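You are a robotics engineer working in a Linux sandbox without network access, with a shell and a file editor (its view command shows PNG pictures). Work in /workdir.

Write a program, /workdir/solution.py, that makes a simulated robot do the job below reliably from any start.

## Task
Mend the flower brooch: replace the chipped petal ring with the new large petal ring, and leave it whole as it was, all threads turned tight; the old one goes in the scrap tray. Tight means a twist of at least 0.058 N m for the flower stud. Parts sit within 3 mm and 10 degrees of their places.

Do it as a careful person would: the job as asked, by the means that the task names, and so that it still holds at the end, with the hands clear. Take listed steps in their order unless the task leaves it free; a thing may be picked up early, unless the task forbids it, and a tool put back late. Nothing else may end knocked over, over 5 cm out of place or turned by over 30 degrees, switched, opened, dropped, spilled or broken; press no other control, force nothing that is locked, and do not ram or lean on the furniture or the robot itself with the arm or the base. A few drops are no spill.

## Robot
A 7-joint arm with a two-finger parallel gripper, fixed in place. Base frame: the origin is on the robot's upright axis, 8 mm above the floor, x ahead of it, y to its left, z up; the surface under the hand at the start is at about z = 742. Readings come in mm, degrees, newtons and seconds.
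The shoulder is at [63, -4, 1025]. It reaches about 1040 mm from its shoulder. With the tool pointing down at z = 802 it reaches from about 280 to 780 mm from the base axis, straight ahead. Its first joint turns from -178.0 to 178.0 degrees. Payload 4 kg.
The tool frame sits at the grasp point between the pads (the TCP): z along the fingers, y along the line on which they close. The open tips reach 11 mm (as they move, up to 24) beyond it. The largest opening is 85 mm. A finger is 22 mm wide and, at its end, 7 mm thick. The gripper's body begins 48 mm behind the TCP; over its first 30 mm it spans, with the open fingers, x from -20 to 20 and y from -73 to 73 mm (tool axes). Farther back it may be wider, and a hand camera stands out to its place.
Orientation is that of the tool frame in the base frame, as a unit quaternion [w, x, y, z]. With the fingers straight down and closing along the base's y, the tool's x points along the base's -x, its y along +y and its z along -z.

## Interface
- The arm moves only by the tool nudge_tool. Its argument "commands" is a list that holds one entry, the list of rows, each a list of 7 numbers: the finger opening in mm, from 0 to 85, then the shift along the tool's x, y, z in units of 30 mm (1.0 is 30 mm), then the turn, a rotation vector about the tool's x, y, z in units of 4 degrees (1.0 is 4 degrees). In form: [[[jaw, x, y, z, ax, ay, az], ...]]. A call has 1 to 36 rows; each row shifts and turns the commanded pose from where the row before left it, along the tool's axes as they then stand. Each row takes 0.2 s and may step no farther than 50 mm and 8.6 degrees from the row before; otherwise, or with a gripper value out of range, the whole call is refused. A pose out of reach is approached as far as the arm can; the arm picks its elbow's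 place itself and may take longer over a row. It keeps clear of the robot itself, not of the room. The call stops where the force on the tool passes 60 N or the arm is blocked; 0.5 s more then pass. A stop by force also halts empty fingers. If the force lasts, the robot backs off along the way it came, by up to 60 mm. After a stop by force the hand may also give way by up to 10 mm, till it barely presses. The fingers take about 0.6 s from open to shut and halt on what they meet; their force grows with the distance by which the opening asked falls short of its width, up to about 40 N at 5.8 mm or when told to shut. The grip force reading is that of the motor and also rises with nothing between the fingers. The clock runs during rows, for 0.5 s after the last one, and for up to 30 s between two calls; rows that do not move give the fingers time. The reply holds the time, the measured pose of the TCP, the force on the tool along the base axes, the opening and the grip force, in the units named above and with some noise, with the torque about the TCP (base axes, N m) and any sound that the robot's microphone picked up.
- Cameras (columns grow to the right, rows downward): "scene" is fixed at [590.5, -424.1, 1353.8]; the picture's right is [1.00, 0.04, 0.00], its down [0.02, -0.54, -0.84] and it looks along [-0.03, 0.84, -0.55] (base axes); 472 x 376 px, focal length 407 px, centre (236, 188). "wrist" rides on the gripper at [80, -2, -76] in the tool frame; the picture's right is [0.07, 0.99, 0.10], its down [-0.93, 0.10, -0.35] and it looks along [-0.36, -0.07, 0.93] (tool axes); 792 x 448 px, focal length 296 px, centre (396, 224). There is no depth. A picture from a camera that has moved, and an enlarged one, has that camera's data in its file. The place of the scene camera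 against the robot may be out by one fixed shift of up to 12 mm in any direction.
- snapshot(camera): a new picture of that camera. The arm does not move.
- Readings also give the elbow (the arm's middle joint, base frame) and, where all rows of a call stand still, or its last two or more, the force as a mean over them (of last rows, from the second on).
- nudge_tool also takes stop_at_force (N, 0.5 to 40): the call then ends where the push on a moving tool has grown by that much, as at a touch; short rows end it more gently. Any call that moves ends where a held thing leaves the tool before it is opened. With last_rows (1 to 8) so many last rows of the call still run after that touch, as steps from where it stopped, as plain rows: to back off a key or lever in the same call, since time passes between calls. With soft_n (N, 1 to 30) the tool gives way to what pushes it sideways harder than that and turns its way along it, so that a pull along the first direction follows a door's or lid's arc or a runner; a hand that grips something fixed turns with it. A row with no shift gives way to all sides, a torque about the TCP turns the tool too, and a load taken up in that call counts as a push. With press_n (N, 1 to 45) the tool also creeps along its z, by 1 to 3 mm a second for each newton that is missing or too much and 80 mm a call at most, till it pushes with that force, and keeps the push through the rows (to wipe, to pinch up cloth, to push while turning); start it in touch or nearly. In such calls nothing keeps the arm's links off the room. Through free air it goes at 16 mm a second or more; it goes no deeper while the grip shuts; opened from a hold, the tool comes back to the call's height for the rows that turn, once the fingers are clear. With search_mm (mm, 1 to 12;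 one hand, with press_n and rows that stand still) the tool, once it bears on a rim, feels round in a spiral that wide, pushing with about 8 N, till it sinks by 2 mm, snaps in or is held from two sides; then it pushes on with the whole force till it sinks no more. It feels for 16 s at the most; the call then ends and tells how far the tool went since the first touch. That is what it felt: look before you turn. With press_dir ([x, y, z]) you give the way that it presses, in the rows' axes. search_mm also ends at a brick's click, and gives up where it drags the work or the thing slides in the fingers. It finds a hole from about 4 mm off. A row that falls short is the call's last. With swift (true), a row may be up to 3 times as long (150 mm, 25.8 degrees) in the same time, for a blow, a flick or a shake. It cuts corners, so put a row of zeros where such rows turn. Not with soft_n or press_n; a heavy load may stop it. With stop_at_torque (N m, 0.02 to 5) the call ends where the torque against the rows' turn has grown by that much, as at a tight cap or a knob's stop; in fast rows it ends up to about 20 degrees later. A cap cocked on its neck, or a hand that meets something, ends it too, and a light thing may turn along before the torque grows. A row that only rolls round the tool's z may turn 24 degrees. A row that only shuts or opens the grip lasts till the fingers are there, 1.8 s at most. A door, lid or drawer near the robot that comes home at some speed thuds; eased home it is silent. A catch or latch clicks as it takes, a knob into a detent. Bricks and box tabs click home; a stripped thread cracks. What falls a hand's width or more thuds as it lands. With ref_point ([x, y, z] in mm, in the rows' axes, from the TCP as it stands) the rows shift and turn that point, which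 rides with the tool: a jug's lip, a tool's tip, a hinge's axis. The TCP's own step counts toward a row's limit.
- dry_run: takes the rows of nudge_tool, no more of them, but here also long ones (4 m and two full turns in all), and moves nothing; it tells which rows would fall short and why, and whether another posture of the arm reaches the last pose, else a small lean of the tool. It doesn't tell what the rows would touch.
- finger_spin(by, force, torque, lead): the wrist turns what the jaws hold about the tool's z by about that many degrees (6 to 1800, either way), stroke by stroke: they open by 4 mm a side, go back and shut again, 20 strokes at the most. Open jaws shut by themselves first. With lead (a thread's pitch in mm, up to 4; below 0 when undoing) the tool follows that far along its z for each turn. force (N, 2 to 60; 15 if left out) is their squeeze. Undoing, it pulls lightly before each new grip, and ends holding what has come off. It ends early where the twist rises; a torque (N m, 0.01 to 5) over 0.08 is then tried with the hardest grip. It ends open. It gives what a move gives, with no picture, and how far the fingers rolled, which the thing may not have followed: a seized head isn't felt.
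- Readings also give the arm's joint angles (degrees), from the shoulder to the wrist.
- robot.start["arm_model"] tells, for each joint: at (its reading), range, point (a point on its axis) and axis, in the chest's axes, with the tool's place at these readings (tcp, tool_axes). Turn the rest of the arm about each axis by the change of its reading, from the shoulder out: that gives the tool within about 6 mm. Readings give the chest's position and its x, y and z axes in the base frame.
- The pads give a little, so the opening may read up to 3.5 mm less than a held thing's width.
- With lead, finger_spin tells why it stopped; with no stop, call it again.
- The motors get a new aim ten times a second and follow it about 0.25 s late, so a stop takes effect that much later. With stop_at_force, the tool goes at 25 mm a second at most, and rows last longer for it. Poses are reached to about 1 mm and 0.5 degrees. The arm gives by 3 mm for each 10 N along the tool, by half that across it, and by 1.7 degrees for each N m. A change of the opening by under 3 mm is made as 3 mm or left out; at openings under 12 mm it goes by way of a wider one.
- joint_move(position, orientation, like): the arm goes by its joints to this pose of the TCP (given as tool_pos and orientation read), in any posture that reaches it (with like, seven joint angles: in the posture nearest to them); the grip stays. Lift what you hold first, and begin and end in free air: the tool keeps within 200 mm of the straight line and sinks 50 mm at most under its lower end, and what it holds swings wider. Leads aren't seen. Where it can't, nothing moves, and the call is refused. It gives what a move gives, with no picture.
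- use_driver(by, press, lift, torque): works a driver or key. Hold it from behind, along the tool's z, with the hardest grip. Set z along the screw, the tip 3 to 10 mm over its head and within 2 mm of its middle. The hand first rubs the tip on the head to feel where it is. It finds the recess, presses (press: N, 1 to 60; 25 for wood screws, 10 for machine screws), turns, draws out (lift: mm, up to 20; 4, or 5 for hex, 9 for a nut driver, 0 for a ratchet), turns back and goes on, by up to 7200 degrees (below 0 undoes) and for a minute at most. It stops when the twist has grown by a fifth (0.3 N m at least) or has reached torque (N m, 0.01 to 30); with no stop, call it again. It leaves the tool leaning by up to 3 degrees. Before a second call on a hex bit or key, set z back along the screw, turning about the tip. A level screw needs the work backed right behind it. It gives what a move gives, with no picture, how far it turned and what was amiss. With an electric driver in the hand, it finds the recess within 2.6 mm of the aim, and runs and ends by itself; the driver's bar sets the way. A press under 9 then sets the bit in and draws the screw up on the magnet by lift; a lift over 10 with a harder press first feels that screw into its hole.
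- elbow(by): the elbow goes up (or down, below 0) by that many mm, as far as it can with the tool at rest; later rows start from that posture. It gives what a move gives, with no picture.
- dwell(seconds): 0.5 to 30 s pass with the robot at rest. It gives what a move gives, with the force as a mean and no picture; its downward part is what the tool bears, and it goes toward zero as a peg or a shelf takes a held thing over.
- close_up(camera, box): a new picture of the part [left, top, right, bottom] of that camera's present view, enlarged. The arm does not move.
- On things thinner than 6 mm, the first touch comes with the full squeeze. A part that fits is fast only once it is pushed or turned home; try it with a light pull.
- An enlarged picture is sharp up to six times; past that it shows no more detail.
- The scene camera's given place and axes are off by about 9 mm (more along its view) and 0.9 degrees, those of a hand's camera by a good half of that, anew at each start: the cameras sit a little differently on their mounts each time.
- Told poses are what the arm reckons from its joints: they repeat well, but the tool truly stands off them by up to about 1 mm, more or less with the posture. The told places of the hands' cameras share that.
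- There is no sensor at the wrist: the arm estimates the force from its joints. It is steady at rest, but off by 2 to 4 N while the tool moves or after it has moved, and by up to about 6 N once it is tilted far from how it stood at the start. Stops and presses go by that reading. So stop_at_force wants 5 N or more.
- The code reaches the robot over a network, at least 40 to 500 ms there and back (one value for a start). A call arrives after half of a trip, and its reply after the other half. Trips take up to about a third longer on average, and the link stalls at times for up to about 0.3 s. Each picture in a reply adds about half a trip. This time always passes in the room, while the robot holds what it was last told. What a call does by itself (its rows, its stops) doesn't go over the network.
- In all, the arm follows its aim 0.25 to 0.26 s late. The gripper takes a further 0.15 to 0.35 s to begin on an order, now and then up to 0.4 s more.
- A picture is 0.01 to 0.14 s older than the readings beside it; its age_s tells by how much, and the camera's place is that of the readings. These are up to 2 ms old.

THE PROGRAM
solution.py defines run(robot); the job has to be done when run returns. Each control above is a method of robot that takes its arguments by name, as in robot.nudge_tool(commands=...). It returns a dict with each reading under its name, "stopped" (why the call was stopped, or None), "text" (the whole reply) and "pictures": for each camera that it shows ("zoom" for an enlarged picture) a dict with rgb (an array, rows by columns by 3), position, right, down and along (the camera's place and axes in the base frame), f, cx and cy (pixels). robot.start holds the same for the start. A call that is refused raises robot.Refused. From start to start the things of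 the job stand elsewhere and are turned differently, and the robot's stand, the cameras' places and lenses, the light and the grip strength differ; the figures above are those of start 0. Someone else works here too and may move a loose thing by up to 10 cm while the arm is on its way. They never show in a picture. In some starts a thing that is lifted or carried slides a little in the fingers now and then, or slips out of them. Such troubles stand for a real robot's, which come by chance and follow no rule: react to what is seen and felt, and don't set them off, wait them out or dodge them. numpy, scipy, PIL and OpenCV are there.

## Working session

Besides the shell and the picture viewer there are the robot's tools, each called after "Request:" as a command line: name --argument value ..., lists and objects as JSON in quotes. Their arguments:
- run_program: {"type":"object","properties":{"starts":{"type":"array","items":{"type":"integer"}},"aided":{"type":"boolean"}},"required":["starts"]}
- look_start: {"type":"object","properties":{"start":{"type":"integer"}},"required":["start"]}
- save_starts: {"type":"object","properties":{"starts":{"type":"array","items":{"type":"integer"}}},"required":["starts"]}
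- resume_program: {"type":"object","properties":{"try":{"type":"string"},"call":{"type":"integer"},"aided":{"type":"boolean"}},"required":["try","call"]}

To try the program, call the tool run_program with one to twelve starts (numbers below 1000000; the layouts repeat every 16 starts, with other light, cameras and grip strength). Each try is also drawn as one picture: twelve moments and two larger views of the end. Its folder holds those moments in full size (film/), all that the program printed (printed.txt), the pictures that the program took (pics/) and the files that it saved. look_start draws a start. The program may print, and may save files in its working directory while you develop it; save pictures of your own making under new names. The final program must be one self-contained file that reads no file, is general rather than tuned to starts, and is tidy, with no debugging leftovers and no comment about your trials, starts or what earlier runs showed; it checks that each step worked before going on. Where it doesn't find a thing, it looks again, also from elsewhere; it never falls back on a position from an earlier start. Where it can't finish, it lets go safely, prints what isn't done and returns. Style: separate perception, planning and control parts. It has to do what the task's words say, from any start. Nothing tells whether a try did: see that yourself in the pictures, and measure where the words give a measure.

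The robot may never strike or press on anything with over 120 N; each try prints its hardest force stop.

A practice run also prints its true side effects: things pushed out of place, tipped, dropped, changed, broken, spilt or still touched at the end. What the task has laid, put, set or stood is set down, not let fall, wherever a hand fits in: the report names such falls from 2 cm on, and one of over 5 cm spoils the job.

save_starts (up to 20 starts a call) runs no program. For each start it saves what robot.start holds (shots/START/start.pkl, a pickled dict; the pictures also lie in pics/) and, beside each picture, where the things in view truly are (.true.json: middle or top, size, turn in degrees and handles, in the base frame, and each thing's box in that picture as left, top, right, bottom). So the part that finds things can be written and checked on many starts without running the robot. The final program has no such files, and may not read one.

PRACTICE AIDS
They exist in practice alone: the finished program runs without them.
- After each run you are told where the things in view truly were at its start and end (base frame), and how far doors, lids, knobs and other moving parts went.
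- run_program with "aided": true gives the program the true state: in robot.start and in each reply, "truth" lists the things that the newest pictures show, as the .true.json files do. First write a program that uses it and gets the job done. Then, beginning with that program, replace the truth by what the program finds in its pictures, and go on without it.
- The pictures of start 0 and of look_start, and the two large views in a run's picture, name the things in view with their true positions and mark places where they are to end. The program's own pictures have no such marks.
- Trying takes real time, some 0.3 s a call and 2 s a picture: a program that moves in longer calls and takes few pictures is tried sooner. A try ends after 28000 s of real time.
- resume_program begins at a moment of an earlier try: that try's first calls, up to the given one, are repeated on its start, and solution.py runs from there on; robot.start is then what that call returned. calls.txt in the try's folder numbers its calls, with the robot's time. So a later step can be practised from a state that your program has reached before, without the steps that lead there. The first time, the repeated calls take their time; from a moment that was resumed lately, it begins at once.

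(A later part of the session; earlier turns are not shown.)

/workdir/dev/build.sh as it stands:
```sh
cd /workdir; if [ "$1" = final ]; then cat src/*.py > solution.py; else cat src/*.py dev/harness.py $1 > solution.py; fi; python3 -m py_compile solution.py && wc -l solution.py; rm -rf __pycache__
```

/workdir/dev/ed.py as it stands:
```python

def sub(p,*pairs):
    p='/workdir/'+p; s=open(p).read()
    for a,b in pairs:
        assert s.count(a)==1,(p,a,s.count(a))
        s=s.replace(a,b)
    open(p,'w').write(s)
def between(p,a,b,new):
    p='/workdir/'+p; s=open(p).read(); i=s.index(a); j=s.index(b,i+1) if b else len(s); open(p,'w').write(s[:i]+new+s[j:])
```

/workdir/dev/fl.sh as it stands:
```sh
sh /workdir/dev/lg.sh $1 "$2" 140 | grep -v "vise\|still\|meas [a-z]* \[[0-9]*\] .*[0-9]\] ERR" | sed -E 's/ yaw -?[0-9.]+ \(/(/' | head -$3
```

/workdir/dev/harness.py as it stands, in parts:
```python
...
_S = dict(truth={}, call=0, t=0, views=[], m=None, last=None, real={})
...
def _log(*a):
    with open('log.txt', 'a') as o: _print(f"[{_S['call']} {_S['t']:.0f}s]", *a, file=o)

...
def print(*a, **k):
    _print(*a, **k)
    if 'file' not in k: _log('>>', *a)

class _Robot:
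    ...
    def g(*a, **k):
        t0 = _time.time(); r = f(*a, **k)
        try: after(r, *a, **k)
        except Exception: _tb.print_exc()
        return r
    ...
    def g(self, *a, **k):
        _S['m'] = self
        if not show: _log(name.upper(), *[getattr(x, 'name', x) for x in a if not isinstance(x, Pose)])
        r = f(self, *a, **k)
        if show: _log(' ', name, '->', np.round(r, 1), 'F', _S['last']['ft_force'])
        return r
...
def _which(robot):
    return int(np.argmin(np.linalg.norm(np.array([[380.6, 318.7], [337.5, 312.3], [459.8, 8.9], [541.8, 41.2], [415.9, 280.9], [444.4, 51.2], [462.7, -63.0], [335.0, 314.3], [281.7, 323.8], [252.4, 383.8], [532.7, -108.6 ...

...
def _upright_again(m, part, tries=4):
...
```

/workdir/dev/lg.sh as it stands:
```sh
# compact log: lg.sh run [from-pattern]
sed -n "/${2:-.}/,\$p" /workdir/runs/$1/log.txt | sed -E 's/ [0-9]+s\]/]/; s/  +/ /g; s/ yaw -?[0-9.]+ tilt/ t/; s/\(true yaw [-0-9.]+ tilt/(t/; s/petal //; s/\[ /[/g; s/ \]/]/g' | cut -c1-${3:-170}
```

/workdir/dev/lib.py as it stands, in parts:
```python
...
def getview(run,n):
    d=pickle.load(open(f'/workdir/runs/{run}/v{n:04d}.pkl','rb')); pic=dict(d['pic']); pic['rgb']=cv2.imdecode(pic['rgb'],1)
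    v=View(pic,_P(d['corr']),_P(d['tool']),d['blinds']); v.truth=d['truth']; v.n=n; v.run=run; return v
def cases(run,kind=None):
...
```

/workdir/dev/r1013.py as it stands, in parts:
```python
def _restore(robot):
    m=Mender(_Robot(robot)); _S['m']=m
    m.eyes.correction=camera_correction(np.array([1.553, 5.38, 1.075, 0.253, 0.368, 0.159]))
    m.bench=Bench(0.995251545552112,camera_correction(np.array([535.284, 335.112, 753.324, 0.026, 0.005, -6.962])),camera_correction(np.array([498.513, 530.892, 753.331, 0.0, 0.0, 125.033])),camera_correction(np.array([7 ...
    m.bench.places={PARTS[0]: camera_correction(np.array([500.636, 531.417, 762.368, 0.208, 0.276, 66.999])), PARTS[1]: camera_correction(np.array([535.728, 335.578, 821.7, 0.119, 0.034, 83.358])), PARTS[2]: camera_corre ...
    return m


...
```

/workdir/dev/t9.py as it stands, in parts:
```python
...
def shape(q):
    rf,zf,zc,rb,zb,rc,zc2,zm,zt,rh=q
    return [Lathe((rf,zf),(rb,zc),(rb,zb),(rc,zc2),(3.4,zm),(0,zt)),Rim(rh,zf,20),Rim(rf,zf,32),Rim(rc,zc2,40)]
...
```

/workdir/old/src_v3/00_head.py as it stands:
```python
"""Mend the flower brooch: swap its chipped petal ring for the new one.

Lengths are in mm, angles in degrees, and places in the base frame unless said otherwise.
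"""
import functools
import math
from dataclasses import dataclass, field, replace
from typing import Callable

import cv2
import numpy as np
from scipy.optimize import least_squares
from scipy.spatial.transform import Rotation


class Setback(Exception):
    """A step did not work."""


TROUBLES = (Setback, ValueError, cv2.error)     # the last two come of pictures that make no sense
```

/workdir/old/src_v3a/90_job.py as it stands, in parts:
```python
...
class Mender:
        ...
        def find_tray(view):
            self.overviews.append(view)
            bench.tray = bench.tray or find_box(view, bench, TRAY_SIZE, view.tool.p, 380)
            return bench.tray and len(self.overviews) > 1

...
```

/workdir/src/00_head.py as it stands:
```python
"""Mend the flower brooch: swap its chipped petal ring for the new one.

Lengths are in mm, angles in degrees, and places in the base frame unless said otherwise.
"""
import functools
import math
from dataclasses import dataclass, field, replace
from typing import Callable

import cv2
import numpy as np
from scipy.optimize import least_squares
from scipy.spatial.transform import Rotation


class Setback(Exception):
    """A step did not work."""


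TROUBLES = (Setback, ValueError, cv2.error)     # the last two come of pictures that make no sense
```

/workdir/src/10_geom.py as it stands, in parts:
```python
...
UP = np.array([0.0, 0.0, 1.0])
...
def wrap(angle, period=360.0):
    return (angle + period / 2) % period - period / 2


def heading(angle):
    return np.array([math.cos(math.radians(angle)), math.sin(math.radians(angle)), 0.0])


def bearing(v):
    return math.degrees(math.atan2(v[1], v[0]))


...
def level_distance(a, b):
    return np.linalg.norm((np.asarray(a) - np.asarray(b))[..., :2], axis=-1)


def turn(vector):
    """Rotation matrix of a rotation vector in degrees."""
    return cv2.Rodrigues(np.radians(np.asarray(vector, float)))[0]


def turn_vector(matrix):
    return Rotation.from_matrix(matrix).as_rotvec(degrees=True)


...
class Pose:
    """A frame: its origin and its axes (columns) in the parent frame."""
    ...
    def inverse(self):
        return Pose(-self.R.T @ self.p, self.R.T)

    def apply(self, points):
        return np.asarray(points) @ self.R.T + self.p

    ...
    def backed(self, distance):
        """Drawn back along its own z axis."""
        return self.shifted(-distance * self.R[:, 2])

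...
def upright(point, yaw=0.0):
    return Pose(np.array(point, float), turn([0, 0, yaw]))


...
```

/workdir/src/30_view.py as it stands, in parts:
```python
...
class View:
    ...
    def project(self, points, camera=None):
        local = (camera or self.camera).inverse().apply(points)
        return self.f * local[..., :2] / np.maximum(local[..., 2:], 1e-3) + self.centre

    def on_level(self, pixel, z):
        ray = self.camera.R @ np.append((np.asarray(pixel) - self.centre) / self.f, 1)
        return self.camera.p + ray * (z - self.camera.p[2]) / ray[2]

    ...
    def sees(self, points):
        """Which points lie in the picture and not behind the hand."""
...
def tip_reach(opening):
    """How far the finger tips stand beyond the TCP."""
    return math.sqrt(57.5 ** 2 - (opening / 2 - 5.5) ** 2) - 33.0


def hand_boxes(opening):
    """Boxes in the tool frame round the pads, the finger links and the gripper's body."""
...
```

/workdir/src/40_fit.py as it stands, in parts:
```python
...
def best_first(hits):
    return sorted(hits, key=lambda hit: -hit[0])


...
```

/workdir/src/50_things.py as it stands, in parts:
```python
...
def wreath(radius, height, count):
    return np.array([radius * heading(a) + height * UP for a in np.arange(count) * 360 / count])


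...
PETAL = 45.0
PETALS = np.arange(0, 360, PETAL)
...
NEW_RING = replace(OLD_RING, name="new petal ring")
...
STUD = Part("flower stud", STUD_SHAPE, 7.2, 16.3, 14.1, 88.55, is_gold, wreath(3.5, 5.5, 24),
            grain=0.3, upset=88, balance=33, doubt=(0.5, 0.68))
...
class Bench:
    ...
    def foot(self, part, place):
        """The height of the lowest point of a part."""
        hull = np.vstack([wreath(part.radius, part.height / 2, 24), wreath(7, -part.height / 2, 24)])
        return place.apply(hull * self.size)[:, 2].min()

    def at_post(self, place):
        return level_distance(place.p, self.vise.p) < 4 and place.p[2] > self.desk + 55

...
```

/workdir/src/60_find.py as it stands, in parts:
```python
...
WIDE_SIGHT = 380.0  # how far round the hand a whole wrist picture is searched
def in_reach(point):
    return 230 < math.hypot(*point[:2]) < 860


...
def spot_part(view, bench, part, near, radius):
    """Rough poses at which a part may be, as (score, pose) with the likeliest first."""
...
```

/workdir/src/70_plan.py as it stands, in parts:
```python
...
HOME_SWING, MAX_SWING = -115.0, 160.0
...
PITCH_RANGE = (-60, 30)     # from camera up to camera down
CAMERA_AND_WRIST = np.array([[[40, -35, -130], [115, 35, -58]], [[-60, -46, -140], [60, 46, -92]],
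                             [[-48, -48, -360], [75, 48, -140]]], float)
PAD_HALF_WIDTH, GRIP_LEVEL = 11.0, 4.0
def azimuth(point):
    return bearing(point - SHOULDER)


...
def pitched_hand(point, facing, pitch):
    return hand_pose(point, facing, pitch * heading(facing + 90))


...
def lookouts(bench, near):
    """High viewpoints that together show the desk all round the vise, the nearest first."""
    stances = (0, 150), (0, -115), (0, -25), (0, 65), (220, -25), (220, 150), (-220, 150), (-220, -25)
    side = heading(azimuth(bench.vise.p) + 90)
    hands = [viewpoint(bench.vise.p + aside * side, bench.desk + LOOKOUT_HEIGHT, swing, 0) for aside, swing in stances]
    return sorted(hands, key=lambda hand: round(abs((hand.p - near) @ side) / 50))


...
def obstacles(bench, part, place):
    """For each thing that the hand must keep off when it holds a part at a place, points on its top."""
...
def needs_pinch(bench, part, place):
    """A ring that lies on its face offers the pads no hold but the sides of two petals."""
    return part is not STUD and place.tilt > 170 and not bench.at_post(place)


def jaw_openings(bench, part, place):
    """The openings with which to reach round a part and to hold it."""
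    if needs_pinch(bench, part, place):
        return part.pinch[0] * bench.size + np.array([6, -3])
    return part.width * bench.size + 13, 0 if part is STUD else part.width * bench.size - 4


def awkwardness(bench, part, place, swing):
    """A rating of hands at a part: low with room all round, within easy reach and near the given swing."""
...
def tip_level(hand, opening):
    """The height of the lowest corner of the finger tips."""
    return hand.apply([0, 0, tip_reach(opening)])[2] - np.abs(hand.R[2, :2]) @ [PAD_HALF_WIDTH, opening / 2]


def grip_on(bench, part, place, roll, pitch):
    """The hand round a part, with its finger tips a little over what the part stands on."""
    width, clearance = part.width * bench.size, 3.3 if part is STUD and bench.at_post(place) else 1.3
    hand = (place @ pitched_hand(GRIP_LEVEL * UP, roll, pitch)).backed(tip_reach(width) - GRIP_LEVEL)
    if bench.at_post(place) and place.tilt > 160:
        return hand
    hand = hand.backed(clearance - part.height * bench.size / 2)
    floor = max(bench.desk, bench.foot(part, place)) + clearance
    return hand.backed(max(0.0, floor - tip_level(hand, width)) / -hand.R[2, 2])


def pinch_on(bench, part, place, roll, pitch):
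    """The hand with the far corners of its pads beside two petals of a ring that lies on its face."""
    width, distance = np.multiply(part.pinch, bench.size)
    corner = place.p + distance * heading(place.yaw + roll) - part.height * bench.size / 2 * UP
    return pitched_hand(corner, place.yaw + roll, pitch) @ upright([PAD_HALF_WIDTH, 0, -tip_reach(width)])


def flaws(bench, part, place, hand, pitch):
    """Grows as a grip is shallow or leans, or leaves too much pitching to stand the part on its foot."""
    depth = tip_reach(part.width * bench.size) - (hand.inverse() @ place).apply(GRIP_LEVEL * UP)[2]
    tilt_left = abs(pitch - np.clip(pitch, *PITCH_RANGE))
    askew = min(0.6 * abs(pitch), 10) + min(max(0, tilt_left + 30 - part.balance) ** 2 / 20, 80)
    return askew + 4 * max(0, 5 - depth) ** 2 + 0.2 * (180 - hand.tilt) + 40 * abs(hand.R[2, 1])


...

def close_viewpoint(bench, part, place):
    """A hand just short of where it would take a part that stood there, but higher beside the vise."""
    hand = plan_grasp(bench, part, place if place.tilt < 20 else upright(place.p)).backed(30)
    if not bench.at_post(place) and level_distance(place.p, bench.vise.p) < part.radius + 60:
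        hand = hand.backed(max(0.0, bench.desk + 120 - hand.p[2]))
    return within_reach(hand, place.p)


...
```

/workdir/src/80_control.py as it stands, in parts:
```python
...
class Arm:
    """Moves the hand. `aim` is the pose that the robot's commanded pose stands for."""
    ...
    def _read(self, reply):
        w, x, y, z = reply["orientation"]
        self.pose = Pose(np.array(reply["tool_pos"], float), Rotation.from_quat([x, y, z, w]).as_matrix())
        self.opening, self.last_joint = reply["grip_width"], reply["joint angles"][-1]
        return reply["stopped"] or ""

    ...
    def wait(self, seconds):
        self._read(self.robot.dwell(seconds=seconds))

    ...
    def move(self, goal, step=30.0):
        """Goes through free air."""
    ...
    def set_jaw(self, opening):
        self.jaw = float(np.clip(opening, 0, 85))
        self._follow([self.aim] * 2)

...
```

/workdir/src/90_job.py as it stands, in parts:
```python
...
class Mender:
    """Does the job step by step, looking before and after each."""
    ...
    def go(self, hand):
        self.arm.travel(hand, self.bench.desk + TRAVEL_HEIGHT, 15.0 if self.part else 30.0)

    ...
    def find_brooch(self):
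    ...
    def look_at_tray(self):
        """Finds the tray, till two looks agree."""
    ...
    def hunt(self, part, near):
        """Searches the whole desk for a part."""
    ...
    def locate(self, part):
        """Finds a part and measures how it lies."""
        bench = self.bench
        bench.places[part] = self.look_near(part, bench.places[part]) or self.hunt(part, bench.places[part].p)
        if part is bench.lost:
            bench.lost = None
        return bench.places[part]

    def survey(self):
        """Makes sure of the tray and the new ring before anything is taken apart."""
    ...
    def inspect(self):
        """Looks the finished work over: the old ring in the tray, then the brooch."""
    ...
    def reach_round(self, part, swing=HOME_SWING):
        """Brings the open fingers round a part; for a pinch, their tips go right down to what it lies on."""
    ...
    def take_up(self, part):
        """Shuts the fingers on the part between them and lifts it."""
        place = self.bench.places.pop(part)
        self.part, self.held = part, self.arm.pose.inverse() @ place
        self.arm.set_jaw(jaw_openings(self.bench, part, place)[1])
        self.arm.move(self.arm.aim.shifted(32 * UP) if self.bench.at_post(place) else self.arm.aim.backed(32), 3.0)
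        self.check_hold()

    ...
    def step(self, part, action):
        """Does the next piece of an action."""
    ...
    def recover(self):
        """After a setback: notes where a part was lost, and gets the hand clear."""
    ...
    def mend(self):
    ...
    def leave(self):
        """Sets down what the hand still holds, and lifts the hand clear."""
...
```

View /workdir/pics/m.png

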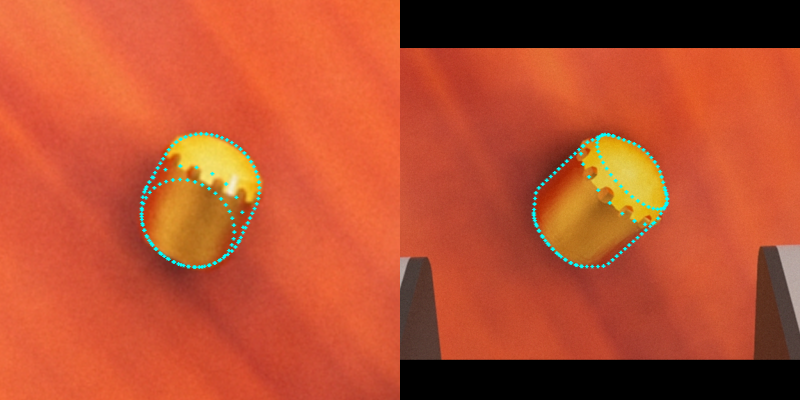

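```bash
cd /workdir && python3 - <<'E'
exec(open('dev/ed.py').read())
sub('src/70_plan.py',
('''    floor = max(bench.desk, bench.foot(part, place)) + clearance
    return hand.backed(max(0.0, floor - tip_level(hand, width)) / -hand.R[2, 2])
''','''    return over_ground(bench, part, place, hand, clearance)


def rough_grip_on(bench, place, roll, pitch, aside):
    """The hand round the fallen stud at any angle to its axis, with the stud `aside` mm off the pads' middle."""
    hand = pitched_hand(place.p, bearing(place.R[:, 2]) + roll, pitch)
    return over_ground(bench, STUD, place, hand @ upright([aside, 0, STUD.radius - tip_reach(STUD.width)]), 1.3)
'''),
('''def grip_on(bench, part, place, roll, pitch):
    """The hand round a part, with its finger tips a little over what the part stands on."""
''','''def over_ground(bench, part, place, hand, clearance):
    """The hand, drawn back till its finger tips clear the desk and what the part stands on."""
    gap = min(tip_level(hand, part.width * bench.size) - bench.foot(part, place),
              tip_level(hand, jaw_openings(bench, part, place)[0]) - bench.desk)
    return hand.backed(max(0.0, clearance - gap) / -hand.R[2, 2])


def grip_on(bench, part, place, roll, pitch):
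    """The hand round a part, closing across its axis."""
'''))
between('src/70_plan.py','def flaws(','def close_viewpoint','''def looseness(hand, width, point):
    """Grows as the hand leans, or as its pads reach only a little past the point that they should hold."""
    depth = tip_reach(width) - hand.inverse().apply(point)[2]
    return 4 * max(0, 5 - depth) ** 2 + 0.2 * (180 - hand.tilt) + 40 * abs(hand.R[2, 1])


def grips(bench, part, place):
    """The ways to take a part, each with a rating of its flaws.

    Rings are taken across two pairs of petals, the stud by its barrel. A rough grip serves only to
    bring the fallen stud out into the open.
    """
    width, rolls = part.width * bench.size, range(0, 360, 10) if part is STUD else PETALS + PETAL / 2
    if needs_pinch(bench, part, place):
        for roll, pitch in itertools.product(rolls, (-6, -13, -20)):
            yield pinch_on(bench, part, place, roll, pitch), 0.2 * abs(pitch)
        return
    pitches = [0] if bench.at_post(place) and place.tilt < 20 else range(-180, 180, 10)
    for roll, pitch in itertools.product(rolls, pitches):
        if (place @ pitched_hand(UP, roll, pitch)).tilt > 134:
            hand, tilt_left = grip_on(bench, part, place, roll, pitch), abs(pitch - np.clip(pitch, *PITCH_RANGE))
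            askew = min(0.6 * abs(pitch), 10) + min(max(0, tilt_left + 30 - part.balance) ** 2 / 20, 80)
            yield hand, askew + looseness(hand, width, place.apply(GRIP_LEVEL * UP))
    if part is STUD and place.tilt > 60:
        for roll, pitch, aside in itertools.product(range(0, 360, 15), range(-30, 31, 10), (-6, 0, 6)):
            hand = rough_grip_on(bench, place, roll, pitch, aside)
            yield hand, 100 + 0.3 * abs(wrap(roll, 90)) + abs(aside) + looseness(hand, width, place.p)


def plan_grasp(bench, part, place, swing=HOME_SWING):
    if place.tilt < 2.5:
        place = upright(place.p, place.yaw)
    rate = awkwardness(bench, part, place, swing)
    return min(grips(bench, part, place), key=lambda grip: rate(grip[0]) + grip[1])[0]


''')
sub('src/00_head.py',('import functools\n','import functools\nimport itertools\n'))
E
cat > dev/t31.py <<'E'
exec(open('/workdir/dev/lib.py').read())
c=list(cases('042_start1013','measure'))[-1]; b=c['bench']; rng=np.random.default_rng(1)
def show(p,tag):
    b.places[STUD]=p; rate=awkwardness(b,STUD,p,HOME_SWING); G=[(rate(h),f,h) for h,f in grips(b,STUD,p)]
    n=len(G)-504; out=tag
    for part in (G[:n],G[n:]):
        r,f,h=min(part,key=lambda g:g[0]+g[1]); boxes=np.vstack([CAMERA_AND_WRIST,hand_boxes(14),hand_boxes(27)])
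        pts=h.inverse().apply(np.vstack(obstacles(b,STUD,p)))[:,None]; g=np.maximum(boxes[:,0]-pts,pts-boxes[:,1]).max(-1).min(0)
        out+=' | awk %3.0f flaw %3.0f lean %2.0f roll %2.0f depth %4.1f gap %5.1f box %2d'%(r,f,180-h.tilt,np.degrees(abs(h.R[2,1])),tip_reach(14)-h.inverse().apply(p.p)[2],g.min(),g.argmin())
    print(out)
t0=time.time(); show(c['result'],'real     '); print(time.time()-t0)
for d in (30,42,58,58,65,65,75,75,85,85,95,95,105,105,120,120,140,140):
    a=rng.uniform(0,360); p=Pose(b.vise.p+d*heading(a)+(7.2+11.8*(d<50))*UP,turn(87*heading(rng.uniform(0,360)))); show(p,'%3d %4.0f '%(d,wrap(bearing(p.R[:,2])-a)))
E
python3 dev/t31.py
```

```text
real      | awk   2 flaw 142 lean 23 roll 22 depth -0.6 gap   4.9 box  8 | awk   1 flaw 100 lean  0 roll  0 depth  6.0 gap  12.8 box  3
1.1476163864135742
 30   68  | awk 130 flaw 151 lean 37 roll  2 depth -3.3 gap  -3.1 box 12 | awk 125 flaw 120 lean 30 roll  0 depth  4.1 gap  -3.2 box  8
 42 -160  | awk  64 flaw 174 lean 31 roll 27 depth  1.5 gap   0.1 box  9 | awk   7 flaw 130 lean 10 roll  0 depth  3.2 gap   4.0 box  9
 58  -50  | awk  21 flaw 102 lean 21 roll 12 depth -0.7 gap   1.7 box  8 | awk  18 flaw 135 lean 10 roll  0 depth  3.2 gap   2.2 box  4
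 58  119  | awk 112 flaw 137 lean 23 roll  3 depth  3.2 gap  -4.2 box  8 | awk  13 flaw 130 lean 10 roll  0 depth  3.2 gap   2.5 box  4
 65   82  | awk  69 flaw 151 lean 37 roll  0 depth -3.0 gap  -2.1 box 11 | awk   6 flaw 106 lean  0 roll  0 depth  6.1 gap   6.0 box  3
 65 -168  | awk  51 flaw  94 lean 14 roll  4 depth  4.1 gap  -0.8 box  4 | awk   2 flaw 106 lean  0 roll  0 depth  6.1 gap   4.8 box  3
 75   75  | awk  52 flaw 112 lean 28 roll  6 depth -1.8 gap  -0.5 box  9 | awk   4 flaw 100 lean  0 roll  0 depth  6.1 gap   7.1 box  3
 75  -36  | awk   3 flaw  29 lean  8 roll  3 depth  3.9 gap   6.3 box  8 | awk   6 flaw 104 lean  0 roll  0 depth  6.1 gap   4.6 box  3
 85    7  | awk   3 flaw  33 lean  9 roll  5 depth  3.5 gap  20.9 box  9 | awk   3 flaw 100 lean  0 roll  0 depth  6.1 gap  18.9 box  3
 85  -69  | awk  38 flaw  51 lean 18 roll  6 depth  0.9 gap   7.4 box  8 | awk   4 flaw 100 lean  0 roll  0 depth  6.1 gap  13.9 box  3
 95  101  | awk  30 flaw  45 lean 11 roll  9 depth  2.6 gap   1.2 box  9 | awk   0 flaw 100 lean  0 roll  0 depth  6.1 gap  25.5 box  3
 95   88  | awk  42 flaw  92 lean 17 roll 17 depth  2.2 gap  -0.4 box  9 | awk   5 flaw 100 lean  0 roll  0 depth  6.0 gap  17.3 box  3
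105 -175  | awk   2 flaw  91 lean  3 roll  1 depth  5.6 gap  25.0 box  3 | awk   2 flaw 100 lean  0 roll  0 depth  6.0 gap  26.3 box  3
105  175  | awk   2 flaw  87 lean 13 roll  0 depth  4.5 gap  16.0 box  0 | awk   6 flaw 100 lean  0 roll  0 depth  6.1 gap  23.2 box  3
120 -159  | awk   1 flaw  48 lean  3 roll  1 depth  5.6 gap   7.5 box  0 | awk   1 flaw 100 lean  0 roll  0 depth  6.1 gap  13.9 box  8
120  126  | awk   1 flaw  27 lean  7 roll  2 depth  4.1 gap  10.5 box  3 | awk   1 flaw 100 lean  0 roll  0 depth  6.1 gap  14.9 box  3
140  -35  | awk   6 flaw  26 lean  7 roll  0 depth  4.2 gap  43.6 box  3 | awk   0 flaw 100 lean  0 roll  0 depth  6.1 gap  30.2 box  9
140   20  | awk   1 flaw  26 lean  7 roll  0 depth  4.3 gap  58.9 box  1 | awk   1 flaw 100 lean  0 roll  0 depth  6.1 gap  45.6 box  1
```

```bash
cd /workdir && python3 - <<'E'
exec(open('dev/ed.py').read())
sub('src/70_plan.py',('''            hand = rough_grip_on(bench, place, roll, pitch, aside)
            yield hand, 100 + 0.3 * abs(wrap(roll, 90)) + abs(aside) + looseness(hand, width, place.p)
''','''            hand = rough_grip_on(bench, place, roll, pitch, aside)
            askew = 0.3 * abs(wrap(roll, 90)) + 0.05 * abs(wrap(roll, 180)) + abs(aside)
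            yield hand, 60 + askew + looseness(hand, width, place.p)
'''))
E
cat > dev/t32.py <<'E'
exec(open('/workdir/dev/lib.py').read())
run='041_start1013'; b=next(cases(run,'spot'))['bench']; w=getview(run,25); rel=w.tool.inverse()@w.camera; H,W=w.rgb.shape[:2]
az=azimuth(b.vise.p); o,s=np.meshgrid(np.arange(300,-221,-40),np.arange(480,-481,-30),indexing='ij'); P=b.vise.p+o[...,None]*heading(az)+s[...,None]*heading(az+90)+8*UP
for R,wide in ((10,0),(28,0),(28,1)):
    n=0
    for h in lookouts(b,b.vise.p):
        w.tool=h; w.camera=h@rel; Q=P[:,:,None]+wreath(R,0,8); uv=w.project(Q)/[W,H]; ok=w.sees(Q).all(-1); any_=False
        for x,y in ((0.3,0),(0.3,0.3),(0.3,0.6),(0,0),(0,0.3),(0.6,0),(0.6,0.3)):
            any_=any_|(((uv>[x,y])&(uv<[x+.4,y+.4])).all((-1,-2))&(level_distance(P,w.on_level([(x+.2)*W,(y+.2)*H],b.desk))<220))
        n=n+(ok&(level_distance(P,h.p)<380 if wide else any_))
    globals().setdefault('out',[]).append([''.join(str(k) if in_reach(p) else '.' for k,p in zip(r,q)) for r,q in zip(n,P)])
for k,rows in zip(o[:,0],zip(*out)): print('%4d'%k,'   '.join(rows))
E
python3 dev/t32.py
```

```text
 300 .................................   .................................   .................................
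 260 .................................   .................................   .................................
 220 ...........323345555.............   ...........221225555.............   ...........221225555.............
 180 ......2234555555555555553........   ......1223444445555355532........   ......2223443445555555532........
 140 ...1223344455566555555544111.....   ...1222324445545555455441111.....   ...1122334445545555555441111.....
 100 222234445555567788877654221111...   222234445455455567665532211111...   222234445555555567666532211111...
  60 22233445555556777888885222221111.   22223344555545677588763222211111.   22223344555555677788763222211111.
  20 223333455555666667888765543221110   111232345555566467788653222211100   222233345555566667788653222211100
 -20 222233444555666677788666555432100   222222333445556655776665353321000   222233333445666667776655553331000
 -60 222222222245666777776666554444321   222222222234566477744666534443200   222222222234566677755655544442200
-100 111122222245557777755666644444222   111111112235555777755565543442221   111111112235555777755455544442221
-140 110011112344455667655566644433222   000001111234433456555556443232222   000001111234433456555445444322222
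-180 000011223444433445455555553333222   000001122344313334335553533321222   000001122344333334334442433322222
-220 000011222344433333223553343333222   000011222234333331011232243331222   000011222234333331011221133222222
```

```bash
cd /workdir && python3 - <<'E'
exec(open('dev/ed.py').read())
between('src/90_job.py','    def survey(self):','    def inspect(self):','''    def survey(self):
        """Makes sure of the tray and the new ring before anything is taken apart."""
        bench, rings = self.bench, []
        for hand in lookouts(bench, bench.vise.p):
            self.go(hand)
            self.overviews.append(self.eyes.wide())
            bench.tray = bench.tray or find_tray(self.overviews[-1], bench)
            rings += spot_part(self.overviews[-1], bench, NEW_RING, hand.p, WIDE_SIGHT)
            if bench.tray and rings and len(self.overviews) > 1:
                break
        if not bench.tray:
            self.look_at_tray()
        bench.places[NEW_RING] = best_first(rings)[0][1] if rings else self.hunt(NEW_RING, bench.vise.p)

''')
open('dev/x10.py','w').write(open('dev/base.py').read()+'''
def run(robot):
    n = _which(robot); rng = np.random.default_rng(n + 200)
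    m = Mender(_Robot(robot)); m.find_brooch(); m.survey(); a = m.arm; b = m.bench
    part = STUD; res = []
    while not m.part: m.step(STUD, 'put aside')
    for k in range(4):
        try:
            if not m.part:
                m.locate(part); m.reach_round(part); m.take_up(part)
            d = rng.uniform(58, 85) if k < 3 else 40
            hs = []
            for _ in range(12):
                spot = b.vise.p + d * heading(azimuth(b.vise.p) + rng.uniform(-110, 110))
                h = pitched_hand(spot + (22 + 10 * (d < 50)) * UP, rng.uniform(0, 360), -50).backed(20); hs.append((awkwardness(b, part, upright(spot), HOME_SWING)(h), h))
            r, h = min(hs, key=lambda x: x[0])
            if r > 15: res.append('skip'); continue
            m.go(h.backed(24)); a.move(h, 8); a.set_jaw(27); a.move(h.backed(30), 8); a.set_jaw(0); _log('DROPPED', round(d))
        except Setback as s: _log('SETBACK0', s)
        m.recover(); b.mishaps.clear()
        ok = _upright_again(m, part, 7); res.append(ok)
        if not ok: break
    print(res)
    m.leave()
''')
E
sh dev/build.sh dev/x10.py
```

```text
1852 solution.py
```

Request:
run_program --starts '[1013,1004,1008,1010,1011,1015]' --aided true

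```text
start 1013: the program ran to its end; ended at 871 s after 290 calls; force stops 0; side effects: none; picture: runs/043_start1013/film.png
truly, at the start (base frame, mm): brooch vise middle [536.0, 334.0, 797.0], turned -7.0 degrees; large petal ring middle [721.0, 127.0, 769.0], turned -86.0 degrees; small petal ring middle [536.0, 334.0, 830.0], turned -7.0 degrees; flower stud middle [536.0, 334.0, 841.0], turned -7.0 degrees; chipped petal ring middle [536.0, 334.0, 822.0], turned -7.0 degrees; brooch scrap top [497.0, 531.0, 757.0], turned -55.0 degrees; scrap tray middle [497.0, 531.0, 764.0], turned -55.0 degrees
truly, at the end (base frame, mm): brooch vise middle [536.0, 334.0, 797.0], turned -7.0 degrees; large petal ring middle [721.0, 127.0, 769.0], turned -86.0 degrees; small petal ring middle [536.0, 334.0, 830.0], turned -7.0 degrees; flower stud middle [636.0, 258.0, 762.0], turned -142.0 degrees; chipped petal ring middle [536.0, 334.0, 822.0], turned -7.0 degrees; brooch scrap top [497.0, 531.0, 757.0], turned -55.0 degrees; petal holder middle [733.0, 157.0, 762.0], turned -53.0 degrees; scrap tray middle [497.0, 531.0, 764.0], turned -55.0 degrees; leaflet middle [1000.0, 489.0, 948.0], turned -47.0 degrees
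truly, parts that move: label printer power button slides from 0 (shut) to 2 (open) mm: -0 at the start, -0 to -0 on the way, -0 at the end
['skip', True, True, True]

start 1004: the program ran to its end; ended at 667 s after 262 calls; force stops 0; side effects: none; picture: runs/043_start1004/film.png
truly, at the start (base frame, mm): brooch vise middle [497.0, 170.0, 794.0], turned -92.0 degrees; large petal ring middle [603.0, 78.0, 767.0], turned 32.0 degrees; small petal ring middle [497.0, 170.0, 827.0], turned -92.0 degrees; flower stud middle [497.0, 170.0, 840.0], turned 85.0 degrees; chipped petal ring middle [497.0, 170.0, 820.0], turned -92.0 degrees; brooch scrap top [346.0, 380.0, 755.0], turned -29.0 degrees; scrap tray middle [346.0, 380.0, 762.0], turned -29.0 degrees; petal holder middle [651.0, 74.0, 759.0], turned -51.0 degrees
truly, at the end (base frame, mm): brooch vise middle [497.0, 170.0, 794.0], turned -92.0 degrees; large petal ring middle [603.0, 78.0, 767.0], turned 32.0 degrees; small petal ring middle [497.0, 170.0, 827.0], turned -92.0 degrees; flower stud middle [490.0, 300.0, 759.0], turned -59.0 degrees; chipped petal ring middle [497.0, 170.0, 820.0], turned -92.0 degrees; brooch scrap top [346.0, 380.0, 755.0], turned -29.0 degrees; scrap tray middle [346.0, 380.0, 762.0], turned -29.0 degrees; petal holder middle [651.0, 74.0, 759.0], turned -51.0 degrees; label printer power button middle [734.0, 556.0, 838.0], slid to -0.0 (shut 0.0, open 2.0); label printer print button middle [779.0, 505.0, 838.0], slid to -0.0 (shut 0.0, open 2.0); leaflet middle [885.0, 339.0, 945.0], turned -50.0 degrees; label printer middle [771.0, 542.0, 793.0], turned -49.0 degrees
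truly, parts that move: label printer print button slides from 0 (shut) to 2 (open) mm: -0 at the start, -0 to -0 on the way, -0 at the end; label printer power button slides from 0 (shut) to 2 (open) mm: -0 at the start, -0 to -0 on the way, -0 at the end; code scanner power button slides from 0 (shut) to 2 (open) mm: -0 at the start, -0 to -0 on the way, -0 at the end; label printer lid turns from 0 (shut) to 100 (open) degrees: -0 at the start, -0 to -0 on the way, -0 at the end
['skip', True, True, True]

start 1008: the program ran to its end; ended at 631 s after 209 calls; force stops 0; side effects: none; picture: runs/043_start1008/film.png
truly, at the start (base frame, mm): brooch vise middle [583.0, 286.0, 785.0], turned -34.0 degrees; large petal ring middle [731.0, 163.0, 758.0], turned -21.0 degrees; small petal ring middle [583.0, 286.0, 818.0], turned -34.0 degrees; flower stud middle [583.0, 286.0, 830.0], turned -179.0 degrees; chipped petal ring middle [583.0, 286.0, 810.0], turned -34.0 degrees; brooch scrap top [389.0, 403.0, 746.0], turned -59.0 degrees; scrap tray middle [389.0, 403.0, 753.0], turned -59.0 degrees
truly, at the end (base frame, mm): brooch vise middle [583.0, 286.0, 785.0], turned -34.0 degrees; large petal ring middle [731.0, 163.0, 758.0], turned -21.0 degrees; small petal ring middle [584.0, 285.0, 818.0], turned -34.0 degrees; flower stud middle [560.0, 409.0, 750.0], turned 16.0 degrees; chipped petal ring middle [584.0, 285.0, 810.0], turned -34.0 degrees; brooch scrap top [389.0, 403.0, 746.0], turned -59.0 degrees; scrap tray middle [389.0, 403.0, 753.0], turned -59.0 degrees; label printer power button middle [749.0, 641.0, 830.0], slid to -0.0 (shut 0.0, open 2.0); label printer print button middle [798.0, 594.0, 830.0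], slid to -0.0 (shut 0.0, open 2.0); petal holder middle [716.0, 182.0, 750.0], turned -21.0 degrees; leaflet middle [927.0, 444.0, 937.0], turned -46.0 degrees; label printer middle [787.0, 630.0, 785.0], turned -44.0 degrees; code scanner power button middle [684.0, 789.0, 1007.0], slid to -0.0 (shut 0.0, open 2.0); label printer lid middle [826.0, 669.0, 840.0], turned to -0.0 degrees (shut 0.0, open 100.0); code scanner middle [667.0, 772.0, 873.0], turned -44.0 degrees; label roll middle [825.0, 668.0, 786.0], turned -134.0 degrees
truly, parts that move: label printer print button slides from 0 (shut) to 2 (open) mm: -0 at the start, -0 to -0 on the way, -0 at the end; label printer power button slides from 0 (shut) to 2 (open) mm: -0 at the start, -0 to -0 on the way, -0 at the end; label printer lid turns from 0 (shut) to 100 (open) degrees: -0 at the start, -0 to -0 on the way, -0 at the end; code scanner power button slides from 0 (shut) to 2 (open) mm: -0 at the start, -0 to -0 on the way, -0 at the end
['skip', 'skip', True, True]

start 1010: the program ran to its end; ended at 515 s after 151 calls; force stops 0; side effects: none; picture: runs/043_start1010/film.png
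truly, at the start (base frame, mm): brooch vise middle [505.0, 460.0, 797.0], turned -15.0 degrees; large petal ring middle [562.0, 294.0, 770.0], turned -41.0 degrees; small petal ring middle [505.0, 460.0, 829.0], turned -15.0 degrees; flower stud middle [505.0, 460.0, 841.0], turned 137.0 degrees; chipped petal ring middle [505.0, 460.0, 821.0], turned -15.0 degrees; brooch scrap top [235.0, 539.0, 758.0], turned -18.0 degrees; petal holder middle [563.0, 326.0, 762.0], turned -44.0 degrees
truly, at the end (base frame, mm): brooch vise middle [505.0, 460.0, 797.0], turned -15.0 degrees; large petal ring middle [562.0, 294.0, 770.0], turned -41.0 degrees; small petal ring middle [505.0, 460.0, 829.0], turned -15.0 degrees; flower stud middle [445.0, 566.0, 762.0], turned 141.0 degrees; chipped petal ring middle [505.0, 460.0, 821.0], turned -15.0 degrees; brooch scrap top [235.0, 539.0, 758.0], turned -18.0 degrees; label printer power button middle [589.0, 787.0, 842.0], slid to -0.0 (shut 0.0, open 2.0); label printer print button middle [642.0, 743.0, 842.0], slid to -0.0 (shut 0.0, open 2.0); scrap tray middle [235.0, 539.0, 765.0], turned -18.0 degrees; leaflet middle [776.0, 604.0, 949.0], turned -41.0 degrees; label printer middle [628.0, 778.0, 797.0], turned -40.0 degrees; petal holder middle [563.0, 326.0, 762.0], turned -44.0 degrees; label printer lid middle [664.0, 821.0, 852.0], turned to -0.0 degrees (shut 0.0, open 100.0); code scanner power button middle [514.0, 930.0, 1019.0], slid to -0.0 (shut 0.0, open 2.0); label roll middle [663.0, 819.0, 797.0], turned -130.0 degrees; code scanner middle [498.0, 911.0, 885.0], turned -40.0 degrees
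truly, parts that move: label printer print button slides from 0 (shut) to 2 (open) mm: -0 at the start, -0 to -0 on the way, -0 at the end; label printer power button slides from 0 (shut) to 2 (open) mm: -0 at the start, -0 to -0 on the way, -0 at the end; label printer lid turns from 0 (shut) to 100 (open) degrees: -0 at the start, -0 to -0 on the way, -0 at the end; code scanner power button slides from 0 (shut) to 2 (open) mm: -0 at the start, -0 to -0 on the way, -0 at the end; seal embosser handle turns from 0 (shut) to 18 (open) degrees: -0 at the start, -0 to -0 on the way, -0 at the end
['skip', 'skip', True, 'skip']

start 1011: the program ran to its end; ended at 659 s after 247 calls; force stops 0; side effects: none; picture: runs/043_start1011/film.png
truly, at the start (base frame, mm): brooch vise middle [551.0, 179.0, 796.0], turned -81.0 degrees; large petal ring middle [659.0, 94.0, 758.0], turned -36.0 degrees; small petal ring middle [551.0, 179.0, 828.0], turned -81.0 degrees; flower stud middle [551.0, 179.0, 840.0], turned -81.0 degrees; chipped petal ring middle [551.0, 179.0, 821.0], turned -81.0 degrees; brooch scrap top [487.0, 373.0, 757.0], turned -31.0 degrees
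truly, at the end (base frame, mm): brooch vise middle [551.0, 179.0, 796.0], turned -81.0 degrees; large petal ring middle [659.0, 94.0, 758.0], turned -36.0 degrees; small petal ring middle [551.0, 179.0, 828.0], turned -81.0 degrees; flower stud middle [654.0, 253.0, 761.0], turned -36.0 degrees; chipped petal ring middle [551.0, 179.0, 821.0], turned -81.0 degrees; brooch scrap top [487.0, 373.0, 757.0], turned -31.0 degrees; leaflet middle [935.0, 293.0, 948.0], turned -54.0 degrees; scrap tray middle [487.0, 373.0, 764.0], turned -31.0 degrees; petal holder middle [760.0, 62.0, 761.0], turned -40.0 degrees; label printer print button middle [848.0, 470.0, 841.0], slid to -0.0 (shut 0.0, open 2.0); label printer middle [842.0, 507.0, 796.0], turned -52.0 degrees; label printer lid middle [885.0, 541.0, 851.0], turned to -0.0 degrees (shut 0.0, open 100.0); label roll middle [884.0, 540.0, 794.0], turned -142.0 degrees
truly, parts that move: label printer print button slides from 0 (shut) to 2 (open) mm: -0 at the start, -0 to -0 on the way, -0 at the end; label printer lid turns from 0 (shut) to 100 (open) degrees: -0 at the start, -0 to -0 on the way, -0 at the end; label printer power button slides from 0 (shut) to 2 (open) mm: -0 at the start, -0 to -0 on the way, -0 at the end
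['skip', 'skip', True, True]

start 1015: the program ran to its end; ended at 885 s after 367 calls; force stops 0; side effects: none; picture: runs/043_start1015/film.png
truly, at the start (base frame, mm): brooch vise middle [456.0, 444.0, 792.0], turned -78.0 degrees; large petal ring middle [544.0, 281.0, 764.0], turned -5.0 degrees; small petal ring middle [456.0, 444.0, 826.0], turned -78.0 degrees; flower stud middle [456.0, 444.0, 839.0], turned -78.0 degrees; chipped petal ring middle [456.0, 444.0, 818.0], turned -78.0 degrees; brooch scrap top [265.0, 520.0, 751.0], turned -48.0 degrees; scrap tray middle [265.0, 520.0, 758.0], turned -48.0 degrees; petal holder middle [563.0, 306.0, 756.0], turned -46.0 degrees
truly, at the end (base frame, mm): brooch vise middle [456.0, 444.0, 792.0], turned -78.0 degrees; large petal ring middle [544.0, 281.0, 764.0], turned -5.0 degrees; small petal ring middle [456.0, 444.0, 826.0], turned -78.0 degrees; flower stud middle [426.0, 571.0, 756.0], turned 48.0 degrees; chipped petal ring middle [456.0, 444.0, 818.0], turned -78.0 degrees; brooch scrap top [265.0, 520.0, 751.0], turned -48.0 degrees; label printer power button middle [578.0, 765.0, 835.0], slid to -0.0 (shut 0.0, open 2.0); scrap tray middle [265.0, 520.0, 758.0], turned -48.0 degrees; label printer print button middle [631.0, 722.0, 835.0], slid to -0.0 (shut 0.0, open 2.0); label printer middle [617.0, 757.0, 790.0], turned -39.0 degrees; label printer lid middle [652.0, 800.0, 845.0], turned to -0.0 degrees (shut 0.0, open 100.0); code scanner middle [484.0, 887.0, 878.0], turned -39.0 degrees; label roll middle [651.0, 798.0, 793.0], turned -129.0 degrees; leaflet middle [789.0, 604.0, 942.0], turned -41.0 degrees; petal holder middle [563.0, 306.0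, 756.0], turned -46.0 degrees; code scanner plug middle [630.0, 939.0, 867.0], turned -39.0 degrees
truly, parts that move: label printer print button slides from 0 (shut) to 2 (open) mm: -0 at the start, -0 to -0 on the way, -0 at the end; label printer power button slides from 0 (shut) to 2 (open) mm: -0 at the start, -0 to -0 on the way, -0 at the end; label printer lid turns from 0 (shut) to 100 (open) degrees: -0 at the start, -0 to -0 on the way, -0 at the end
[True, True, True, True]
```

```bash
cd /workdir && for r in runs/043*; do echo == $r; grep -E "DROPPED|UPRIGHT|SETBACK|HUNT" $r/log.txt | cut -c1-70 | sed -E 's/ flower stud \[.*//; s/ [0-9]+s\]/]/; s/the flower stud/st/' | tr '\n' ';'; echo; done
```

```text
== runs/043_start1004
[70] DROPPED 80;[109] UPRIGHT after 1;[131] DROPPED 65;[170] UPRIGHT after 1;[191] DROPPED 40;[261] UPRIGHT after 2;
== runs/043_start1008
[78] DROPPED 76;[115] UPRIGHT after 1;[137] DROPPED 40;[208] UPRIGHT after 2;
== runs/043_start1010
[87] DROPPED 65;[128] UPRIGHT after 1;
== runs/043_start1011
[82] DROPPED 82;[151] UPRIGHT after 2;[173] DROPPED 40;[246] UPRIGHT after 2;
== runs/043_start1013
[85] DROPPED 78;[123] UPRIGHT after 1;[145] DROPPED 76;[150] HUNT;[196] UPRIGHT after 1;[217] DROPPED 40;[289] UPRIGHT after 2;
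== runs/043_start1015
[74] DROPPED 84;[113] UPRIGHT after 1;[136] DROPPED 81;[175] UPRIGHT after 1;[198] DROPPED 73;[239] UPRIGHT after 1;[261] DROPPED 40;[366] UPRIGHT after 3;
```

```bash
cd /workdir && python3 - <<'E'
s=open('dev/r1013.py').read(); s=s[:s.index('def run(')]
open('dev/r1013.py','w').write(s+'''def run(robot):
    m=_restore(robot); b=m.bench; b.places[STUD]=upright([621,299,761]); b.thread='loose'
    try: m.mend(); print('DONE')
    except Setback as s: print('FAILED', s)
    m.leave()
''')
open('dev/x11.py','w').write(open('dev/base.py').read()+'''
_follow0 = Arm._follow
_C = dict(rng=None, n=0)
def _follow(self, poses, **options):
    m = _S['m']; rng = _C['rng']
    if m and m.part and _C['n'] < 4 and len(poses) > 4 and not options and self.gripping and rng.random() < 0.09:
        k = rng.integers(2, min(len(poses), 30)); poses = (poses + [poses[-1]] * 3)[:k + 4]; rows = []
        for i, (before, pose) in enumerate(zip([self.aim, *poses], poses)):
            step = before.inverse() @ pose
            rows.append([float(v) for v in (self.jaw if i < k else self.opening + 7, *step.p / 30, *turn_vector(step.R) / 4)])
        self._read(self.robot.nudge_tool(commands=[rows])); self.aim = self.pose; self.wait(0.5); _follow0(self, [self.aim] * 2)
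        _C['n'] += 1; _log('DROPPED', m.part.name, self.pose.p - m.bench.vise.p)
        raise Setback('drop ' + m.part.name.split()[0])
    return _follow0(self, poses, **options)
Arm._follow = _follow
_run1 = run
def run(robot):
    _C['rng'] = np.random.default_rng(int(robot.start['pictures']['scene']['rgb'].sum()) % 100000)
    _run1(robot)
''')
E
sh dev/build.sh dev/r1013.py
```

```text
1841 solution.py
```

Request:
resume_program --try "040_start1013" --call 258 --aided true

```text
start 1013: the program ran to its end; ended at 1231 s after 170 calls; force stops 0; side effects: none; picture: runs/044_start1013/film.png
truly, at the start (base frame, mm): brooch vise middle [536.0, 334.0, 797.0], turned -7.0 degrees; large petal ring middle [721.0, 127.0, 769.0], turned -86.0 degrees; small petal ring middle [536.0, 334.0, 830.0], turned -7.0 degrees; flower stud middle [536.0, 334.0, 841.0], turned -7.0 degrees; chipped petal ring middle [536.0, 334.0, 822.0], turned -7.0 degrees; brooch scrap top [497.0, 531.0, 757.0], turned -55.0 degrees; scrap tray middle [497.0, 531.0, 764.0], turned -55.0 degrees
truly, at the end (base frame, mm): brooch vise middle [536.0, 334.0, 797.0], turned -7.0 degrees; large petal ring middle [537.0, 334.0, 822.0], turned -52.0 degrees; small petal ring middle [536.0, 334.0, 830.0], turned -7.0 degrees; flower stud middle [536.0, 334.0, 841.0], turned 21.0 degrees; chipped petal ring middle [497.0, 529.0, 763.0], turned 137.0 degrees; brooch scrap top [497.0, 531.0, 757.0], turned -55.0 degrees; scrap tray middle [497.0, 531.0, 764.0], turned -55.0 degrees; petal holder middle [733.0, 157.0, 762.0], turned -53.0 degrees
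truly, parts that move: label printer power button slides from 0 (shut) to 2 (open) mm: -0 at the start, -0 to -0 on the way, -0 at the end; code scanner power button slides from 0 (shut) to 2 (open) mm: -0 at the start, -0 to -0 on the way, -0 at the end; seal embosser handle turns from 0 (shut) to 18 (open) degrees: -0 at the start, -0 to -0 on the way, -0 at the end; label printer lid turns from 0 (shut) to 100 (open) degrees: -0 at the start, -0 to -0 on the way, -0 at the end
DONE
```

```bash
cd /workdir && sh dev/fl.sh 044_start1013 . 40 | grep -v onpost; rm -rf old/src_v4; cp -r src old/src_v4; sh dev/build.sh dev/x11.py
```

```text
[7] meas flower [4, 7] [621.4 300.2 760.3] t 77.2 [0.64, 0.66] ERR [0.4 1.2 -0.7](t 87)
[14] TAKE_UP flower stud
[17] meas flower [17] None None TRUE [621.0, 299.0, 793.0] t 89
[20] SET_DOWN [619.3 237.1 753.3]
[24] meas flower [24] None None TRUE [619.0, 236.0, 795.0] t 89
[27] feel 6 -> 0.3 calls 1 F [1.3, -0.4, -0.1]
[32] meas flower [32] None None TRUE [622.0, 240.0, 761.0] t 87
[32] meas flower [32] None None TRUE [622.0, 240.0, 761.0] t 87
[32] HUNT flower stud [619.6 237.4 764.8]
[34] spot flower 34 220 ['0.64 [623.1 240.6 761.5] 0'] TRUE [622.0, 240.0, 761.0] t 87
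[42] meas flower [34, 42] [622.1 240.8 761.6] t 88.0 [0.48, 0.57] ERR [0.1 0.8 0.6](t 87)
[44] meas flower [42, 44] [622. 240.9 760.1] t 87.9 [0.56, 0.56] ERR [0. 0.9 -0.9](t 87)
[47] meas flower [44, 47] [622.1 240.9 760.3] t 87.9 [0.56, 0.65] ERR [0.1 0.9 -0.7](t 87)
[53] meas flower [50, 53] [622.3 240.9 760.4] t 87.9 [0.51, 0.66] ERR [0.3 0.9 -0.6](t 87)
[61] TAKE_UP flower stud
[64] meas flower [64] [619.2 242.6 791.9] t 84.7 [0.64] HELD [-4.7 -0.1 21.] tilt 76.8 w 14.0 ERR [0.2 0.6 -0.1](t 84)
[64] SET_DOWN [619.3 237.1 753.3]
[68] meas flower [68] [618.7 236.3 792.5] t 17.7 [0.76] HELD [-4.8 -0.1 20.7] tilt 76.8 w 14.0 ERR [0.7 0.3 -0.5](t 17)
[71] feel 6 -> -0.3 calls 1 F [3.3, 0.3, 0.0]
[80] meas flower [77, 80] [617.2 234.6 761.2] t 3.7 [0.94, 0.75] ERR [0.2 0.6 -0.8](t 0)
[86] meas flower [83, 86] [617.3 234.7 761.2] t 3.7 [0.93, 0.83] ERR [0.3 0.7 -0.8](t 0)
[91] TAKE_UP flower stud
[94] meas flower [94] [618.7 236.4 792.9] t 0.3 [0.69] HELD [-0.1 0. 18.] tilt 3.5 w 14.0 ERR [0.7 1.4 -1.1](t 0)
[94] MOUNT
[101] meas flower [101] [536.6 334.8 866.1] t 0.3 [0.63] HELD [-0.4 -0.1 18.1] tilt 3.5 w 14.0 ERR [0.6 -0.2 -0.9](t 0)
[106] feel 5 -> -1.1 calls 1 F [1.5, 1.2, 1.1]
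[107] spin {'by': 200, 'lead': 0.7, 'force': 15, 'torque': 0.11} 200.0 2 None 21.6 []
[113] TIGHTEN
[120] spin {'by': 1800, 'lead': 0.7, 'force': 15, 'torque': 0.11} 990.0 6 None 22.0 []
[126] TIGHTEN
[134] spin {'by': 1800, 'lead': 0.7, 'force': 15, 'torque': 0.11} 990.0 6 None 22.7 []
[141] TIGHTEN
[149] spin {'by': 1800, 'lead': 0.7, 'force': 15, 'torque': 0.11} 132.0 3 the twist at the wrist rose to the torque asked for 21.6 []
1847 solution.py
```

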